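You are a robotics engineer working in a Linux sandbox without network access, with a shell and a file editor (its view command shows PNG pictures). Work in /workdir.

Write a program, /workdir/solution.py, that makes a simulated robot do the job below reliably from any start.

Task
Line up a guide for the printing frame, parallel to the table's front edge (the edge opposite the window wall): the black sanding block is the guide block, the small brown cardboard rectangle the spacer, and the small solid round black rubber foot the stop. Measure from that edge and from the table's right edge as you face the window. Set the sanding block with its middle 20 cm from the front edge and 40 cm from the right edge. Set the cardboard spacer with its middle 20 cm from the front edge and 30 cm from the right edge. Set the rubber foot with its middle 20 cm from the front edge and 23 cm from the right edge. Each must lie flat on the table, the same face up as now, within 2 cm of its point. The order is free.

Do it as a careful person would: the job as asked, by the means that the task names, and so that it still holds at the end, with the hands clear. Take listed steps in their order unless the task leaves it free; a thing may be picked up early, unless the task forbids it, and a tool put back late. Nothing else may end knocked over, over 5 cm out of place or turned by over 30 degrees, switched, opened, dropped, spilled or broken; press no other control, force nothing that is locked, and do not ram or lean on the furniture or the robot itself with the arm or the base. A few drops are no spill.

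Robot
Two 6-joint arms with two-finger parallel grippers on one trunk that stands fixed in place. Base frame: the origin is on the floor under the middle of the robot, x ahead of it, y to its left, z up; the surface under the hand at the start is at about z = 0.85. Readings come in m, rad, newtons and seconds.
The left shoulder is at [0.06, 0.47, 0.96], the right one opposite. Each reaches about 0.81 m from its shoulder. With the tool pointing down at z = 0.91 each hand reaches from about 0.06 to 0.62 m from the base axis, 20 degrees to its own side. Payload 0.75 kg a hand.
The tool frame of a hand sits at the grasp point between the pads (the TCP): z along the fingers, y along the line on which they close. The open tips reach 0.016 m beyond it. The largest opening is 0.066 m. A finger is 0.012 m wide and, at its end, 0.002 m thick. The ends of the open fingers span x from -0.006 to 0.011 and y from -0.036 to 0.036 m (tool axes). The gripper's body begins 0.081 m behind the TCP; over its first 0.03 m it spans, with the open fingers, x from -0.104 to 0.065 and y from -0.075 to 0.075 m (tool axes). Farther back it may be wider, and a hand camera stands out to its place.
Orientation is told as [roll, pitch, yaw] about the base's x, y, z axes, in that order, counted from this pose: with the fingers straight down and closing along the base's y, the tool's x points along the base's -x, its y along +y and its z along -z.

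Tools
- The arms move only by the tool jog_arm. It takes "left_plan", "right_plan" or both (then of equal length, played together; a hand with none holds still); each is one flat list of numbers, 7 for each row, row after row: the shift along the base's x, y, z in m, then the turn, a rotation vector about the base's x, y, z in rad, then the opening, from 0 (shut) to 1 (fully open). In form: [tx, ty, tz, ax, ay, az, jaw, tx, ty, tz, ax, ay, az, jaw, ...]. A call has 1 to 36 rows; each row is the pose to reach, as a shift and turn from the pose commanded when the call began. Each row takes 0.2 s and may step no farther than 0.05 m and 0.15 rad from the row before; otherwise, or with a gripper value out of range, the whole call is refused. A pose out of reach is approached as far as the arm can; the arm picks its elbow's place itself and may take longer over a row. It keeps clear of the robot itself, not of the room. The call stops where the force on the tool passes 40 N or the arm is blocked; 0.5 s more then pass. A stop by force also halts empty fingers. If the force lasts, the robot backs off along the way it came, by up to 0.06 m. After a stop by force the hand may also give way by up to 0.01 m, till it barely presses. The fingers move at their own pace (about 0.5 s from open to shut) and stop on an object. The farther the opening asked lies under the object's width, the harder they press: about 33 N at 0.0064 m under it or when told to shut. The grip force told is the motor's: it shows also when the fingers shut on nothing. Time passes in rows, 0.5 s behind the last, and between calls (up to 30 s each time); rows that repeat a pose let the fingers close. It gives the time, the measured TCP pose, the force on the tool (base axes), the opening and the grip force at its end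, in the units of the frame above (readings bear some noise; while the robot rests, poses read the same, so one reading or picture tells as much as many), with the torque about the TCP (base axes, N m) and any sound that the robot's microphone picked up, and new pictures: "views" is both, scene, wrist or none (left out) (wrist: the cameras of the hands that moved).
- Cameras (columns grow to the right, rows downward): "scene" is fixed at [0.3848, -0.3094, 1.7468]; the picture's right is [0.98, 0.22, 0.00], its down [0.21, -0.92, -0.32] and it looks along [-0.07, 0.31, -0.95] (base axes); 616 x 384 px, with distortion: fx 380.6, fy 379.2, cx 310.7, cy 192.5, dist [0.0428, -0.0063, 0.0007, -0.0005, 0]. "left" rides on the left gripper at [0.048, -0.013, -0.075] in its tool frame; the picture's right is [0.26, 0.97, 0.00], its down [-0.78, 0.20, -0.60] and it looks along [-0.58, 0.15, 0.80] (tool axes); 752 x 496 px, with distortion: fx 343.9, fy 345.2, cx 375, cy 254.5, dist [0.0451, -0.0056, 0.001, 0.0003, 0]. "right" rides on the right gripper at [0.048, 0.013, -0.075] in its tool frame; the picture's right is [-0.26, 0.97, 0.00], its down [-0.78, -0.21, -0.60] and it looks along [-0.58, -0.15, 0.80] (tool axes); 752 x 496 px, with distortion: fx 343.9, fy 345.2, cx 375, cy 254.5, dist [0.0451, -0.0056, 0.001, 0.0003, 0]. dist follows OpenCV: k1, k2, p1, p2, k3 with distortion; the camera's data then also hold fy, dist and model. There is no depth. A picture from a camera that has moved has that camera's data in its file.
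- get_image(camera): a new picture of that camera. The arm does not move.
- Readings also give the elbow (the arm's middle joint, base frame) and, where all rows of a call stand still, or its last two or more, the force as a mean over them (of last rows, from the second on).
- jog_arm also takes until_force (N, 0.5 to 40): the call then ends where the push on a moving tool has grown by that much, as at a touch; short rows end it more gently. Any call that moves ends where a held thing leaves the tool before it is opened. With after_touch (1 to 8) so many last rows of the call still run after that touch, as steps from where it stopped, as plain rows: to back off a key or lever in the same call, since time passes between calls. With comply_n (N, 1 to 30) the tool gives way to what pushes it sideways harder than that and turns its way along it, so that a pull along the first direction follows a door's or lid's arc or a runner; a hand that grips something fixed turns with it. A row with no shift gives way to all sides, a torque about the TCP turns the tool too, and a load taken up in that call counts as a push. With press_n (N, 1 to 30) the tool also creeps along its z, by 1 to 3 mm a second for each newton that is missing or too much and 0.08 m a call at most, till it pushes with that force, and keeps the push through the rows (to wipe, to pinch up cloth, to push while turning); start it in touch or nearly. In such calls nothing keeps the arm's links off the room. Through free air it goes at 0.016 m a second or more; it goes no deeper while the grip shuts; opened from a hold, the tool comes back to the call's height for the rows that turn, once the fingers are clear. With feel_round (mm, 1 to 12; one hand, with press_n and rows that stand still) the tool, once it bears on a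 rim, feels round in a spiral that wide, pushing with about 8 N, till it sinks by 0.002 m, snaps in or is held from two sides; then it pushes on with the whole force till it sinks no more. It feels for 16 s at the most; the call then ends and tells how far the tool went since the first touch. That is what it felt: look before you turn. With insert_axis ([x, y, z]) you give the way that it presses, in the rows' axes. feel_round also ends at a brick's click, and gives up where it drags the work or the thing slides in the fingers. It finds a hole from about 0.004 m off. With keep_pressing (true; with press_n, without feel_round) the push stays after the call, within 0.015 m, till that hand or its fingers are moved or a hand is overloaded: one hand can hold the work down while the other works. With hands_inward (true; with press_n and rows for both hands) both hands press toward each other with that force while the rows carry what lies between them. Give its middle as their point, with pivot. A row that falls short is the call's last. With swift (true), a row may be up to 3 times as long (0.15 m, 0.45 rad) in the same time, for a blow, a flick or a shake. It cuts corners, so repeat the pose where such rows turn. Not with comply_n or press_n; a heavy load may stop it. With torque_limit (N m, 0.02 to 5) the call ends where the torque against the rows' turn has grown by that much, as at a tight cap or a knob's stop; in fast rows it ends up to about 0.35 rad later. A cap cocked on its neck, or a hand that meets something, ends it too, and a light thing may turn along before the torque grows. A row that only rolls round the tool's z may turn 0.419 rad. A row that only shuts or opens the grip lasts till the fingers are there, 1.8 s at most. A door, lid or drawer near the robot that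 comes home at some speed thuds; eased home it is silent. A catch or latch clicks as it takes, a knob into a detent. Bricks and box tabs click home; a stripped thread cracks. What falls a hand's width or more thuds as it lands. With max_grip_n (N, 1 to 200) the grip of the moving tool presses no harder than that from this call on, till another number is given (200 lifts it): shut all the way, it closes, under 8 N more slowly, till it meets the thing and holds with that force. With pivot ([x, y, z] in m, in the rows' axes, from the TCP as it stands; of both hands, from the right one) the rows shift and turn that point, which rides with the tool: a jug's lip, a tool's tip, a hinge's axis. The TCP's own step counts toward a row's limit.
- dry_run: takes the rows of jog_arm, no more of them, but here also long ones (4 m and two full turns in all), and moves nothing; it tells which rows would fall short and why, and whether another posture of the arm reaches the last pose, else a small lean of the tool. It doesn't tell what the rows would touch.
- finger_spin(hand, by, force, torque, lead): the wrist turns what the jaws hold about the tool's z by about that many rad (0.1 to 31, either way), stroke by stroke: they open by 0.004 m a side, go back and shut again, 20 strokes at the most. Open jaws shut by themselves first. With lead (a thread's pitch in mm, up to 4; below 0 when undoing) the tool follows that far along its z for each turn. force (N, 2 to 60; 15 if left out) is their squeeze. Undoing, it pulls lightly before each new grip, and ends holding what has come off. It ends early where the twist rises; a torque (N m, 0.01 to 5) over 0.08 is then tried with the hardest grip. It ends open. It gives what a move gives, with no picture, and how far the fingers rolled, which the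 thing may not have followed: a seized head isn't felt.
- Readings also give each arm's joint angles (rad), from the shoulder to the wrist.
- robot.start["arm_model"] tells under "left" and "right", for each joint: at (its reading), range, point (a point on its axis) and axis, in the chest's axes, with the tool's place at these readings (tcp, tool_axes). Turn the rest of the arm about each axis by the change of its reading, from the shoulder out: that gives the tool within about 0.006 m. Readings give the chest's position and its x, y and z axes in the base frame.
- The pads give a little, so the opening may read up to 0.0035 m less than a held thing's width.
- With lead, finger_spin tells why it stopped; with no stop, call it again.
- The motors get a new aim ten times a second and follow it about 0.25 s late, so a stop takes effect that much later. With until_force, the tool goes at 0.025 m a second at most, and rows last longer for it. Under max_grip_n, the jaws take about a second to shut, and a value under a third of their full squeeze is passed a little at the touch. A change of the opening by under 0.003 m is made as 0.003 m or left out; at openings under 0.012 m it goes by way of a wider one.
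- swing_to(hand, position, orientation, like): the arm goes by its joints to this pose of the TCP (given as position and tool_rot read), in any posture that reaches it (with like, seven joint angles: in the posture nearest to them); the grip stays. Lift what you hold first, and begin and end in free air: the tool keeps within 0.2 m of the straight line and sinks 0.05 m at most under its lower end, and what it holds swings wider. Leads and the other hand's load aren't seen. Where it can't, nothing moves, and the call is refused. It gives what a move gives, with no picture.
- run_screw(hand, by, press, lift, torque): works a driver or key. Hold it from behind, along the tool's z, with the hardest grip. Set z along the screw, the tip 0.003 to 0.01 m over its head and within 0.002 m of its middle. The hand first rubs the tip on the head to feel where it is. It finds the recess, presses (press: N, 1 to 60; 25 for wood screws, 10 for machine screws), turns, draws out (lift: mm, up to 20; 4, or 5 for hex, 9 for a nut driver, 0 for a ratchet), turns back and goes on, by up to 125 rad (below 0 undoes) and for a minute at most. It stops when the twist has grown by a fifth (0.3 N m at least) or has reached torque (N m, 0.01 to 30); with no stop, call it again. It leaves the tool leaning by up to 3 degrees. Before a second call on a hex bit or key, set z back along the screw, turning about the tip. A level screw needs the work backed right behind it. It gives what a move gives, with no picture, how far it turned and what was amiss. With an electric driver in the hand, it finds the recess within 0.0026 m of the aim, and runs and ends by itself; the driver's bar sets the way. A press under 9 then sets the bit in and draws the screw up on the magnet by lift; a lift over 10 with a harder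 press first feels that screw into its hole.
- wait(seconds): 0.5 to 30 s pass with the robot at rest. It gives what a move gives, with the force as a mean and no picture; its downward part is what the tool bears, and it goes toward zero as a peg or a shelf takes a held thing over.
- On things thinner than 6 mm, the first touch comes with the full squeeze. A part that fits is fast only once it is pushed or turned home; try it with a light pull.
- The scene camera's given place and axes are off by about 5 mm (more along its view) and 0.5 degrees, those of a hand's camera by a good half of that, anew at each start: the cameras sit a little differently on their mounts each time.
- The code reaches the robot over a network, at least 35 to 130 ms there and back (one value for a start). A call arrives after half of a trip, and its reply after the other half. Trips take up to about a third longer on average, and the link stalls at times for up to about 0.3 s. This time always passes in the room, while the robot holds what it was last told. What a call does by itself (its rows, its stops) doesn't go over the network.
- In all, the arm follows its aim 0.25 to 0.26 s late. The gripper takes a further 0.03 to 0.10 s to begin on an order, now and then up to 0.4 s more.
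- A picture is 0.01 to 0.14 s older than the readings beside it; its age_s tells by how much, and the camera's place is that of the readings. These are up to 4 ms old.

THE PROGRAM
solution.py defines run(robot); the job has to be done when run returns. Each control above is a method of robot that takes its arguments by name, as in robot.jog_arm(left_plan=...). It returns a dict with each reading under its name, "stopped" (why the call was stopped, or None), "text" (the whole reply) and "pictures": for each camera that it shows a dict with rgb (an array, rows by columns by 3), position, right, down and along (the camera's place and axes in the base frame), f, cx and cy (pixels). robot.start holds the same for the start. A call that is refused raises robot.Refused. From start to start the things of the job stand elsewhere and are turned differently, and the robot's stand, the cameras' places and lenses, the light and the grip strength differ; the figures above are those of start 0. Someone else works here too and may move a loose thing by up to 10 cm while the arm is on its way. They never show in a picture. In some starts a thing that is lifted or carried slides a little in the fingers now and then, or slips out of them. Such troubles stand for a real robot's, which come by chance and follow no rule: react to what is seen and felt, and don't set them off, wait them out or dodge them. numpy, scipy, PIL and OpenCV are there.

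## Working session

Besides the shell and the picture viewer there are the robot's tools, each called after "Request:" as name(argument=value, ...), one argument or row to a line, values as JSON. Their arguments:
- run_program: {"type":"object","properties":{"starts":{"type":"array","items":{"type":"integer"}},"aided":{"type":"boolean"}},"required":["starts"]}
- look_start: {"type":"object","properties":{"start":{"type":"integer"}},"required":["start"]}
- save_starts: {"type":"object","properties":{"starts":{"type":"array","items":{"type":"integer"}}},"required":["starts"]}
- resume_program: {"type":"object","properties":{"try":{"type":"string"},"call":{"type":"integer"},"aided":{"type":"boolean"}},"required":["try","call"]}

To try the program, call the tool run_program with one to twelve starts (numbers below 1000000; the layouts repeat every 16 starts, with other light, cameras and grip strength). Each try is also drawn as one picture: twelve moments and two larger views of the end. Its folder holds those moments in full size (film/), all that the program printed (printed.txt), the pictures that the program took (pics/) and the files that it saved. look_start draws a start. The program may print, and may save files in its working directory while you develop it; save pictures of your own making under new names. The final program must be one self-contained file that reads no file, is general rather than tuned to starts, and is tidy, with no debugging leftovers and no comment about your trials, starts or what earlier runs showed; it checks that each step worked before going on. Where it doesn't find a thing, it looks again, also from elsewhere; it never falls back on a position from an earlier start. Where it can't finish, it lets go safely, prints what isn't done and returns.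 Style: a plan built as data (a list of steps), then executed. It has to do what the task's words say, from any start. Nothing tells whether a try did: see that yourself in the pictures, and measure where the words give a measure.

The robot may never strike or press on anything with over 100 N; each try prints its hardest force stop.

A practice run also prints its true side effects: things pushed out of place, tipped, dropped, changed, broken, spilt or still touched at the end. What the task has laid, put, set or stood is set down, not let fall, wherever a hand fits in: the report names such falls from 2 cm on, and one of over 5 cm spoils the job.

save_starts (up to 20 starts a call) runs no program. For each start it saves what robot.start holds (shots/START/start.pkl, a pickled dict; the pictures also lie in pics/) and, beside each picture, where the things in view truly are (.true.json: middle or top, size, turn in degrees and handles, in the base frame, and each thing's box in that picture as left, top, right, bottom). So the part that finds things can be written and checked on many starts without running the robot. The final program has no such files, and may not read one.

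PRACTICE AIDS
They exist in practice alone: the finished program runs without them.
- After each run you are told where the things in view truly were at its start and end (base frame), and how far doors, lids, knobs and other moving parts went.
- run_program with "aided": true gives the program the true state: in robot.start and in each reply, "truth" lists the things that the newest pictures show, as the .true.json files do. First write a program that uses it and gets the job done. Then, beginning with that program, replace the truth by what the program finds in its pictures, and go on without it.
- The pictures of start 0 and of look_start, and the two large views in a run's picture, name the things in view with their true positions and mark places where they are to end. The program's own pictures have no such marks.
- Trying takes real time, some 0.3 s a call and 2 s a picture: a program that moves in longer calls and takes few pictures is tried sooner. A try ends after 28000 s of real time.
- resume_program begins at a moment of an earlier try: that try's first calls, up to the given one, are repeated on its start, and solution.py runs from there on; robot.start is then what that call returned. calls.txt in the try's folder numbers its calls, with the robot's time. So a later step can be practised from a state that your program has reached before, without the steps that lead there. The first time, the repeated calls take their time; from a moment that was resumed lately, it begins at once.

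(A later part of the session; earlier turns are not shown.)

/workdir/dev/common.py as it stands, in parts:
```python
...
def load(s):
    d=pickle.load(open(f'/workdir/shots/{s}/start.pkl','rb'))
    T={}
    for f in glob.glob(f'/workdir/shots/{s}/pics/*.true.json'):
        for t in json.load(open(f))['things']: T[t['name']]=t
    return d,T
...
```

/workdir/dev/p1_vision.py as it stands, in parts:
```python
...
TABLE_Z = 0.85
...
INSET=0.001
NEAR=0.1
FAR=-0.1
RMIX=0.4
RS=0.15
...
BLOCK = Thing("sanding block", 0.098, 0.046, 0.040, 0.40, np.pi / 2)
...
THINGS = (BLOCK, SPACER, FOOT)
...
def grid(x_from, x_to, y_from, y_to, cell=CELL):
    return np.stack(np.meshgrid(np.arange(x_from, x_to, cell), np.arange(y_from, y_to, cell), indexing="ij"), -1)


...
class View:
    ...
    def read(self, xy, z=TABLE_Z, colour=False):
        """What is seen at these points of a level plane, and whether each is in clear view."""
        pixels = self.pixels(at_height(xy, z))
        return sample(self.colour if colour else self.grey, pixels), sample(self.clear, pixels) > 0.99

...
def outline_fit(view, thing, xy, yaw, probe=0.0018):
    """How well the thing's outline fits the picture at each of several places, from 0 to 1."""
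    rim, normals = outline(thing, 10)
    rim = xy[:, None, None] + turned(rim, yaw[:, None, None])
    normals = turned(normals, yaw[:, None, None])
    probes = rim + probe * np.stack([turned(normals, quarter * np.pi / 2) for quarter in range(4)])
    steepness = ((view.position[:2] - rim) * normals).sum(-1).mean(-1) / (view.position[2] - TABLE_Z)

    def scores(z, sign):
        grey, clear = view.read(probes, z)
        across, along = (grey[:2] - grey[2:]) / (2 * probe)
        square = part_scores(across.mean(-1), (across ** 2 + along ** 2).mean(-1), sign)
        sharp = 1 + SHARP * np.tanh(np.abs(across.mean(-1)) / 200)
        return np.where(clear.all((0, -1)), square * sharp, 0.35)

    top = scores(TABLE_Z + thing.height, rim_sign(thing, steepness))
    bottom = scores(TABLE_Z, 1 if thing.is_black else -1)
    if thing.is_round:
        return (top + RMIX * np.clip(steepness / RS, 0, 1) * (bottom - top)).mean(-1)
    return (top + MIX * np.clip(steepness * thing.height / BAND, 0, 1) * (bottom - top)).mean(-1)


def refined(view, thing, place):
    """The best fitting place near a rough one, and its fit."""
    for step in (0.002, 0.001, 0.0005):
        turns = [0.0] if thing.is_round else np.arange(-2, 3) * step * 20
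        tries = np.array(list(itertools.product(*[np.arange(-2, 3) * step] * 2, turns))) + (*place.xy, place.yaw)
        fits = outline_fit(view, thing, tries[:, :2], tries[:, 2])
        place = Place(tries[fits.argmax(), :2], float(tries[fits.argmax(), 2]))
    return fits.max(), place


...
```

View /workdir/dev/a.png

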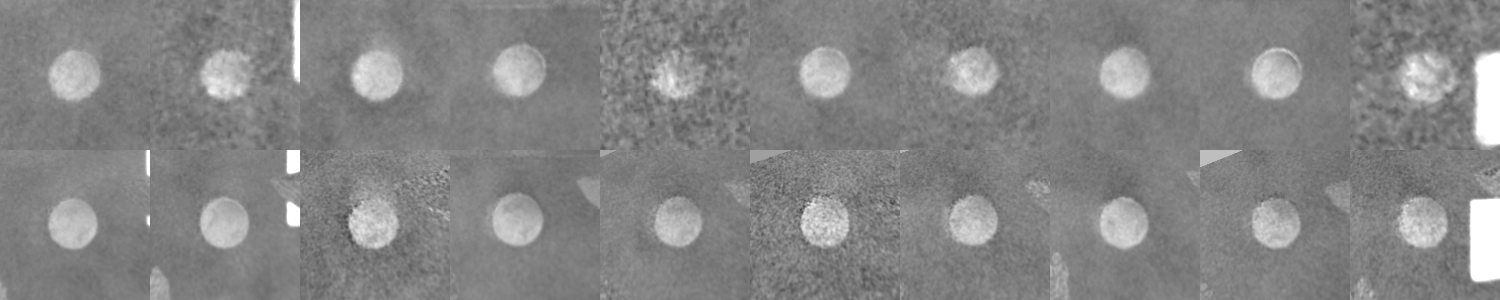

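```bash
cd /workdir/dev; cat > t4.py <<'E'
import sys,time; sys.path.insert(0,'/workdir/dev')
from common import *
from p1_vision import *
rows=[]
for ss in ((12,10,0),(7,21,4)):
  tiles=[]
  for s in ss:
    it=pickle.load(open(f'/workdir/dev/view{s}.pkl','rb')); P={th:[q for t,q in it['places'].items() if t.name==th.name][0] for th in THINGS}
    v=it['scene']; pts=grid(0.15,0.66,-0.42,0.5,0.002)[::-1,::-1]
    g,_=v.read(pts,TABLE_Z+0.012,colour=True); g=g[...,0]-g[...,1]; g=g-np.median(g)
    a=np.clip(g/0.12*128+128,0,255).astype(np.uint8)
    v=it['wrist'][BLOCK.name]; pts=P[BLOCK].xy+grid(-.1,.1,-.23,.23,0.001)[::-1,::-1]
    g,c=v.read(pts,TABLE_Z+0.04,colour=True); g=g[...,0]-g[...,1]; g=g-np.median(g[c])
    b=np.clip(g/0.12*128+128,0,255).astype(np.uint8)*c
    tiles.append(np.vstack([a[:,:460],b[:,:460]]))
  rows.append(np.hstack(tiles))
cv2.imwrite('a.png',np.vstack(rows))
E
python t4.py
```

```text
(no output)
```

View /workdir/dev/a.png

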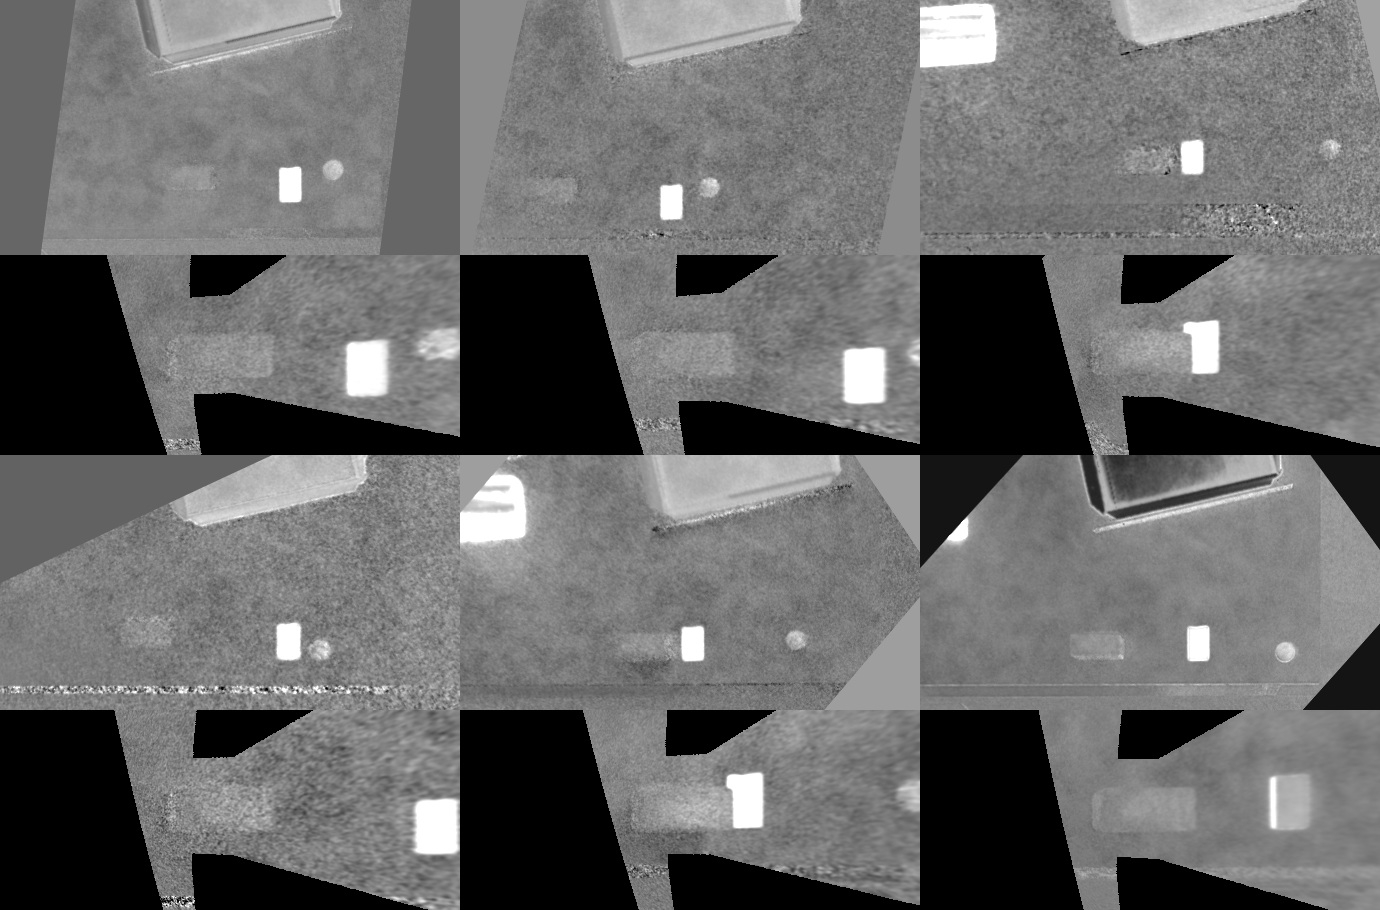

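```bash
cd /workdir/dev; python - <<'E'
s=open('p1_vision.py').read()
s=s.replace("""        return (top + RMIX * np.clip(steepness / RS, 0, 1) * (bottom - top)).mean(-1)
""","""        rings = rim + normals * np.array([-0.006, -0.004, -0.002, 0.002, 0.004, 0.006])[:, None, None, None, None]
        colour, clear = view.read(rings, TABLE_Z + thing.height, colour=True)
        redness = (colour[..., 0] - colour[..., 1]).mean(-1)
        tint = np.tanh((redness[:3] - redness[3:]).mean(0) / 0.04) * clear.all((0, -1))
        return (top + RMIX * np.clip(steepness / RS, 0, 1) * (bottom - top)).mean(-1) * (1 - TINT) + TINT * 1.3 * tint.mean(-1)
""")
s=s.replace("NEAR=0.1\n","NEAR=0.1\nTINT=0.4\n").replace("for step in (0.002, 0.001, 0.0005):","for step in (0.003, 0.0015, 0.0005):")
open('p1_vision.py','w').write(s)
E
(python t3f.py; python t3f.py TINT=0.6; python t3f.py TINT=1.0 ) 2>&1 | tail -22 &
(python t3f.py NEAR=0.25 FAR=-9 RS=0.25; python t3f.py NEAR=0.25 FAR=-9 RS=0.25 TINT=0.6;) > /tmp/o2.txt; wait; echo; cat /tmp/o2.txt
```

```text
('rubber foot', 'scene') good min 0.83 med 0.93 bad max 0.73 margin min 0.15 err mean [-0.78  0.05  0.  ] max [3.88 6.16 0.  ]
('rubber foot', 'wrist') good min 0.88 med 0.94 bad max 0.79 margin min 0.09 err mean [-1.93  0.32  0.  ] max [4.5 5.5 0. ]
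('rubber foot', 'scene') good min 0.86 med 0.97 bad max 0.83 margin min 0.11 err mean [-0.9  -0.07  0.  ] max [3.88 6.16 0.  ]
('rubber foot', 'wrist') good min 0.91 med 0.99 bad max 0.84 margin min 0.07 err mean [-1.93 -0.14  0.  ] max [4.5 5.5 0. ]
  ! 1 rubber foot wrist 1.00 0.98 [-4.5 -8. ]
  ! 15 rubber foot scene 0.99 0.97 [215.45 531.98]
  ! 29 rubber foot scene 1.06 1.04 [219.53 553.81]
('rubber foot', 'scene') good min 0.92 med 1.06 bad max 1.05 margin min 0.01 err mean [-1.81  0.48  0.  ] max [3.5  5.66 0.  ]
('rubber foot', 'wrist') good min 1.00 med 1.11 bad max 0.98 margin min 0.02 err mean [-2.2  -1.09  0.  ] max [4.5 6.5 0. ]

('rubber foot', 'scene') good min 0.83 med 0.94 bad max 0.53 margin min 0.42 err mean [-0.94 -0.13  0.  ] max [3.88 6.16 0.  ]
('rubber foot', 'wrist') good min 0.90 med 0.96 bad max 0.86 margin min 0.06 err mean [-1.8  -0.27  0.  ] max [4.5 5.5 0. ]
  ! 1 rubber foot wrist 0.94 0.89 [-4.5 -8.5]
('rubber foot', 'scene') good min 0.86 med 0.98 bad max 0.52 margin min 0.49 err mean [-1.06  0.03  0.  ] max [3.88 6.16 0.  ]
('rubber foot', 'wrist') good min 0.94 med 1.00 bad max 0.89 margin min 0.05 err mean [-1.91 -0.64  0.  ] max [4.5 5.5 0. ]
```

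```bash
cd /workdir/dev; python - <<'E'
from common import *
np.set_printoptions(precision=3,suppress=True,linewidth=200)
for s in range(32,48):
    d,T=load(s); c=T['work table']['centre']; fx=c[0]-0.665; ry=c[1]-0.766
    print(s%16,'front %.2f right %.3f'%(fx,ry),*[(n[:6],np.array(T[n]['centre'][:2])) if n in T else None for n in('sanding block','cardboard spacer','rubber foot')])
print(d['arm_model']['left'])
print([ (k,np.round(v['centre'],2).tolist(),v.get('size')) for k,v in T.items()])
E
cat /workdir/runs/002_start0/printed.txt | head -60
```

```text
0 front 0.25 right -0.362 ('sandin', array([0.335, 0.047])) ('cardbo', array([ 0.345, -0.045])) ('rubber', array([ 0.361, -0.325]))
1 front 0.20 right -0.262 ('sandin', array([0.266, 0.292])) ('cardbo', array([0.276, 0.099])) ('rubber', array([ 0.248, -0.159]))
2 front 0.20 right -0.312 ('sandin', array([0.275, 0.101])) ('cardbo', array([ 0.282, -0.041])) ('rubber', array([ 0.307, -0.226]))
3 front 0.20 right -0.312 ('sandin', array([0.296, 0.213])) ('cardbo', array([ 0.315, -0.06 ])) ('rubber', array([ 0.282, -0.152]))
4 front 0.20 right -0.312 ('sandin', array([0.27 , 0.137])) ('cardbo', array([ 0.28 , -0.062])) ('rubber', array([ 0.261, -0.238]))
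5 front 0.20 right -0.362 ('sandin', array([0.265, 0.112])) ('cardbo', array([0.278, 0.019])) ('rubber', array([ 0.283, -0.189]))
6 front 0.20 right -0.312 ('sandin', array([0.285, 0.094])) ('cardbo', array([ 0.29 , -0.021])) ('rubber', array([ 0.268, -0.121]))
7 front 0.20 right -0.312 ('sandin', array([0.306, 0.204])) ('cardbo', array([ 0.288, -0.082])) ('rubber', array([ 0.272, -0.144]))
8 front 0.20 right -0.312 ('sandin', array([0.261, 0.214])) ('cardbo', array([ 0.278, -0.069])) ('rubber', array([ 0.284, -0.15 ]))
9 front 0.20 right -0.312 ('sandin', array([0.28 , 0.092])) ('cardbo', array([ 0.298, -0.003])) ('rubber', array([ 0.301, -0.096]))
10 front 0.20 right -0.262 ('sandin', array([0.276, 0.312])) ('cardbo', array([0.254, 0.072])) ('rubber', array([ 0.284, -0.003]))
11 front 0.25 right -0.262 ('sandin', array([0.352, 0.303])) ('cardbo', array([0.337, 0.099])) ('rubber', array([ 0.326, -0.013]))
12 front 0.20 right -0.262 ('sandin', array([0.3  , 0.117])) ('cardbo', array([ 0.286, -0.081])) ('rubber', array([ 0.315, -0.166]))
13 front 0.20 right -0.262 ('sandin', array([0.264, 0.207])) ('cardbo', array([0.26 , 0.101])) ('rubber', array([ 0.284, -0.022]))
14 front 0.20 right -0.312 ('sandin', array([0.3 , 0.15])) ('cardbo', array([ 0.294, -0.068])) ('rubber', array([ 0.333, -0.276]))
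15 front 0.20 right -0.312 ('sandin', array([0.3  , 0.231])) ('cardbo', array([0.284, 0.063])) ('rubber', array([ 0.287, -0.042]))
{'at': [0.72065, 0.17942, 0.0, 1.40412, 0.00087, 1.57167, 0.71908], 'range': [[-3.05433, 3.05433], [-1.81514, 1.22173], [0.0, 0.0], [0.03491, 3.10669], [-3.05433, 3.05433], [-1.8326, 2.19911], [-3.05433, 3.05433]], 'point': [[0.06, 0.47, -0.048], [0.06, 0.47, 0.0], [0.06, 0.47, 0.0], [0.1442, 0.396, 0.2846], [0.2945, 0.2641, 0.282], [0.3696, 0.1981, 0.2807], [0.3685, 0.199, 0.176]], 'axis': [[0.0, 0.0, -1.0], [0.6598, 0.7514, 0.0], [0.0, 0.0, 0.0], [0.6598, 0.7514, 0.0], [-0.7513, 0.6598, 0.0127], [0.6598, 0.7514, -0.0009], [0.0108, -0.0083, 0.9999]], 'slides': [False, False, False, False, False, False, False], 'tcp': [0.3676, 0.1998, 0.081], 'tool_axes': [[-0.9999, 0.0007, 0.01], [0.0008, 1.0, 0.0083], [-0.01, 0.0083, -0.9999]]}
[('sanding block', [0.3, 0.23, 0.87], [0.098, 0.046, 0.04]), ('work table', [0.86, 0.45, 0.42], [1.532, 1.33, 0.85]), ('cardboard spacer', [0.28, 0.06, 0.85], [0.038, 0.064, 0.004]), ('rubber foot', [0.29, -0.04, 0.86], [0.04, 0.04, 0.012]), ('squeegee', [0.54, 0.5, 0.86], [0.18, 0.107, 0.022]), ('printing screen', [0.7, -0.02, 0.86], [0.406, 0.308, 0.018]), ('clear tape strip', [0.72, -0.12, 0.85], None), ('cloth tape roll', [0.7, 0.44, 0.87], [0.112, 0.112, 0.048])]
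park t 4.6 stop None ('l', [0.2976, 0.5781, 1.0863], [-0.021, -0.002, 0.0], [-8.3, -5.3, -9.4], 0.0661) ('r', [0.2683, -0.5982, 1.0836], [0.016, -0.005, -0.002], [-6.9, 6.0, -8.0], 0.0661)
time_s: 4.6
left_position: [0.2976, 0.5781, 1.0863]
left_tool_rot: [-0.021, -0.002, 0.0]
left_ft_force: [-8.3, -5.3, -9.4]
left_ft_torque: [0.24, -0.33, 0.05]
left_finger_gap: 0.0661
left_grasp_force: 0.0
left_joint angles: [-0.442, -0.316, 0.0, 1.813, 0.019, 1.653, -0.44]
left_elbow: [0.0269, 0.4539, 1.2639]
right_position: [0.2683, -0.5982, 1.0836]
right_tool_rot: [0.016, -0.005, -0.002]
right_ft_force: [-6.9, 6.0, -8.0]
right_ft_torque: [-0.25, -0.26, -0.09]
right_finger_gap: 0.0661
right_grasp_force: 0.0
right_joint angles: [-0.565, -0.372, 0.0, 1.869, 0.016, 1.649, -0.564]
right_elbow: [0.0149, -0.4411, 1.261]
left joints allow a turn about the tool's z of: [2.618, -3.491]
right joints allow a turn about the tool's z of: [3.491, -2.443]
chest position: [0.0001, 0.0001, 0.9599]
chest axes: [[1.0, 0.0, 0.0], [0.0, 1.0, 0.0], [0.0, 0.0, 1.0]]
dict_keys(['stopped', 'text', 'time_s', 'left_position', 'left_tool_rot', 'left_ft_force', 'left_ft_torque', 'left_finger_gap', 'left_grasp_force', 'left_joint angles', 'left_elbow', 'right_position', 'right_tool_rot', 'right_ft_force', 'right_ft_torque', 'right_finger_gap', 'right_grasp_force', 'right_joint angles', 'right_elbow', "left joints allow a turn about the tool's z of", "right joints allow a turn about the tool's z of", 'chest position', 'chest axes', 'truth', 'pictures'])
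taken dict_keys(['stopped', 'text', 'taken', 'truth', 'pictures'])
{'stopped': None, 'text': 'right hand would fall short: row 3 (row 3: the arm is stretched; short by 0.016 m and 0.0 rad; no clear posture reaches the last pose from here; it does with the tool turned by [0.524, 0.0, 0.0] rad about the base axes)', 'right hand would fall short': 'row 3 (row 3: the arm is stretched; short by 0.016 m and 0.0 rad; no clear posture reaches the last pose from here; it does with the tool turned by [0.524, 0.0, 0.0] rad about the base axes)', 'truth': [{'name': 'sanding block', 'centre': [0.335, 0.047, 0.87], 'size': [0.098, 0.046, 0.04], 'yaw': -90.0, 'tilt': 0, 'foot_top_z': [0.85, 0.89]}, {'name': 'work table', 'centre': [0.915, 0.404, 0.425], 'size': [1.532, 1.33, 0.85], 'yaw': -90.0, 'tilt': 0, 'foot_top_z': [0.0, 0.85]}, {'name': 'cardboard spacer', 'centre': [0.345, -0.045, 0.852], 'size': [0.038, 0.064, 0.004], 'yaw': -90.0, 'tilt': 0, 'foot_top_z': [0.85, 0.854]}, {'name': 'rubber foot', 'centre': [0.361, -0.325, 0.856], 'size': [0.04, 0.04, 0.012], 'yaw': 51.0, 'tilt': 0, 'foot_top_z': [0.85, 0.862]}, {'name': 'squeegee', 'centre': [0.594, 0.449, 0.861], 'size': [0.18, 0.107, 0.022], 'yaw': -86.0, 'tilt': 0, 'foot_top_z': [0.85, 0.872]}, {'name': 'long tape strip', 'centre': [0.589, 0.735, 0.857], 'corners': [[0.619, 0.599, 0.874], [0.607, 0.874, 0.864], [0.559, 0.873, 0.86], [0.572, 0.599, 0.883]], 'top_z': 0.883, 'own_corners': [[0.559, 0.873, 0.86], [0.572, 0.599, 0.883], [0.619, 0.599, 0.874], [0.607, 0.874, 0.864]], 'lies_open': 1.0}, {'name': 'short tape strip', 'centre': [0.647, 0.67, 0.855], 'corners': [[0.661, 0.724, 0.852], [0.637, 0.726, 0.851], [0.632, 0.617, 0.866], [0.656, 0.616, 0.863]], 'top_z': 0.866, 'own_corners': [[0.637, 0.726, 0.851], [0.632, 0.617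, 0.866], [0.656, 0.616, 0.863], [0.661, 0.724, 0.852]], 'lies_open': 1.0}, {'name': 'release paper', 'centre': [0.636, 0.735, 0.859], 'corners': [[0.726, 0.584, 0.862], [0.713, 0.886, 0.887], [0.545, 0.886, 0.863], [0.56, 0.584, 0.893]], 'top_z': 0.893, 'own_corners': [[0.545, 0.886, 0.863], [0.56, 0.584, 0.893], [0.726, 0.584, 0.862], [0.713, 0.886, 0.887]], 'lies_open': 1.0}], 'pictures': {}}
r1 t 7.9 stop None ('l', [0.2979, 0.5791, 1.0869], [-0.021, -0.002, 0.002], [-6.8, -5.3, -7.4], 0.0661) ('r', [0.2997, -0.2068, 1.0189], [-0.018, 0.003, 0.002], [-7.5, -9.0, -3.4], 0.0661)
r2 t 9.3 stop None ('l', [0.2981, 0.5792, 1.0872], [-0.021, -0.004, 0.002], [-6.9, -5.0, -5.7], 0.0661) ('r', [0.3296, -0.1001, 0.9698], [-0.004, -0.003, 0.0], [-8.7, -12.9, -2.6], 0.0661)
r3 t 10.7 stop None ('l', [0.2982, 0.5793, 1.0873], [-0.019, -0.004, 0.002], [-5.9, -3.3, -4.7], 0.0661) ('r', [0.4172, -0.1482, 0.9291], [0.003, 0.002, 0.0], [-12.4, -10.6, -0.8], 0.0661)
r4 t 11.8 stop None ('l', [0.2982, 0.5794, 1.0875], [-0.019, -0.004, 0.002], [-5.8, -2.8, -4.1], 0.0661) ('r', [0.4222, -0.1475, 0.894], [0.012, -0.007, -0.002], [1.6, 2.4, 6.0], 0.0499)
down t 12.6 stop None ('l', [0.2983, 0.5795, 1.0875], [-0.019, -0.004, 0.002], [-4.7, -3.3, -3.0], 0.0661) ('r', [0.4225, -0.1475, 0.8899], [0.012, -0.007, -0.002], [1.1, 1.9, 5.6], 0.0499)
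down t 13.4 stop None ('l', [0.2983, 0.5795, 1.0876], [-0.019, -0.003, 0.003], [-4.1, -4.4, -3.0], 0.0661) ('r', [0.423, -0.1472, 0.886], [0.012, -0.007, -0.002], [0.8, 0.7, 5.3], 0.0499)
down t 14.2 stop None ('l', [0.2983, 0.5795, 1.0877], [-0.019, -0.003, 0.003], [-4.1, -3.3, -3.6], 0.0661) ('r', [0.4234, -0.1472, 0.8826], [0.014, -0.007, -0.002], [1.9, 2.2, 5.8], 0.0499)
down t 15.0 stop None ('l', [0.2984, 0.5796, 1.0877], [-0.021, -0.003, 0.003], [-3.6, -4.0, -2.8], 0.0661) ('r', [0.4239, -0.1469, 0.8777], [0.014, -0.007, -0.002], [0.7, 1.4, 4.9], 0.0499)
down t 15.9 stop None ('l', [0.2984, 0.5796, 1.0877], [-0.021, -0.003, 0.003], [-4.7, -2.5, -2.9], 0.0661) ('r', [0.4238, -0.147, 0.8735], [0.012, -0.007, -0.002], [2.0, 0.9, 6.0], 0.0499)
down t 16.7 stop None ('l', [0.2984, 0.5796, 1.0878], [-0.021, -0.003, 0.003], [-3.6, -3.1, -3.5], 0.0661) ('r', [0.4232, -0.1476, 0.8691], [0.012, -0.007, -0.002], [2.1, 1.5, 5.1], 0.0499)
down t 17.5 stop None ('l', [0.2984, 0.5796, 1.0878], [-0.021, -0.003, 0.003], [-3.5, -2.8, -3.3], 0.0661) ('r', [0.4234, -0.1474, 0.8686], [0.014, -0.009, 0.002], [5.0, 4.7, 14.2], 0.0493)
down t 18.3 stop None ('l', [0.2985, 0.5797, 1.0878], [-0.021, -0.003, 0.003], [-3.2, -2.2, -1.8], 0.0661) ('r', [0.4236, -0.1469, 0.8686], [0.018, -0.01, 0.005], [3.3, 2.6, 18.6], 0.049)
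down t 19.2 stop None ('l', [0.2985, 0.5797, 1.0879], [-0.021, -0.003, 0.003], [-2.8, -2.6, -2.0], 0.0661) ('r', [0.4237, -0.1468, 0.8685], [0.019, -0.014, 0.009], [0.9, 0.9, 22.2], 0.0487)
down t 20.0 stop None ('l', [0.2985, 0.5797, 1.0879], [-0.021, -0.003, 0.003], [-2.7, -2.4, -2.3], 0.0661) ('r', [0.4238, -0.1466, 0.8684], [0.021, -0.016, 0.012], [-0.7, -1.8, 26.0], 0.0484)
up t 20.8 stop None ('l', [0.2985, 0.5797, 1.0879], [-0.021, -0.003, 0.003], [-2.3, -1.1, -1.9], 0.0661) ('r', [0.4205, -0.1502, 0.8766], [-0.007, 0.016, 0.0], [-3.7, -3.2, -6.0], 0.0499)
touch t 22.1 stop stopped in row 1 (right hand): the force on the tool changed by as much as was asked; the commanded pose now lies on the row's line, as far along as the tool got ('l', [0.2981, 0.5796, 1.088], [-0.021, -0.002, 0.003], [1.6, -0.9, 1.1], 0.0661) ('r', [0.4213, -0.1492, 0.8774], [-0.003, 0.011, 0.0], [-4.0, -3.7, -1.4], 0.0499)
time_s: 22.1
left_position: [0.2981, 0.5796, 1.088]
left_tool_rot: [-0.021, -0.002, 0.003]
left_ft_force: [1.6, -0.9, 1.1]
left_ft_torque: [0.05, 0.2, 0.03]
left_finger_gap: 0.0661
left_grasp_force: 0.0
left_joint angles: [-0.447, -0.312, 0.0, 1.803, 0.019, 1.658, -0.443]
left_elbow: [0.0282, 0.455, 1.264]
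right_position: [0.4213, -0.1492, 0.8774]
right_tool_rot: [-0.003, 0.011, 0.0]
right_ft_force: [-4.0, -3.7, -1.4]
right_ft_torque: [0.18, -0.14, -0.03]
right_finger_gap: 0.0499
right_grasp_force: 0.1
right_joint angles: [0.724, 0.541, 0.0, 1.401, 0.005, 1.21, 0.719]
right_elbow: [0.2139, -0.334, 1.1862]
right joints allow a turn about the tool's z of: [2.269, -3.665]
chest position: [0.0001, 0.0001, 0.9599]
```

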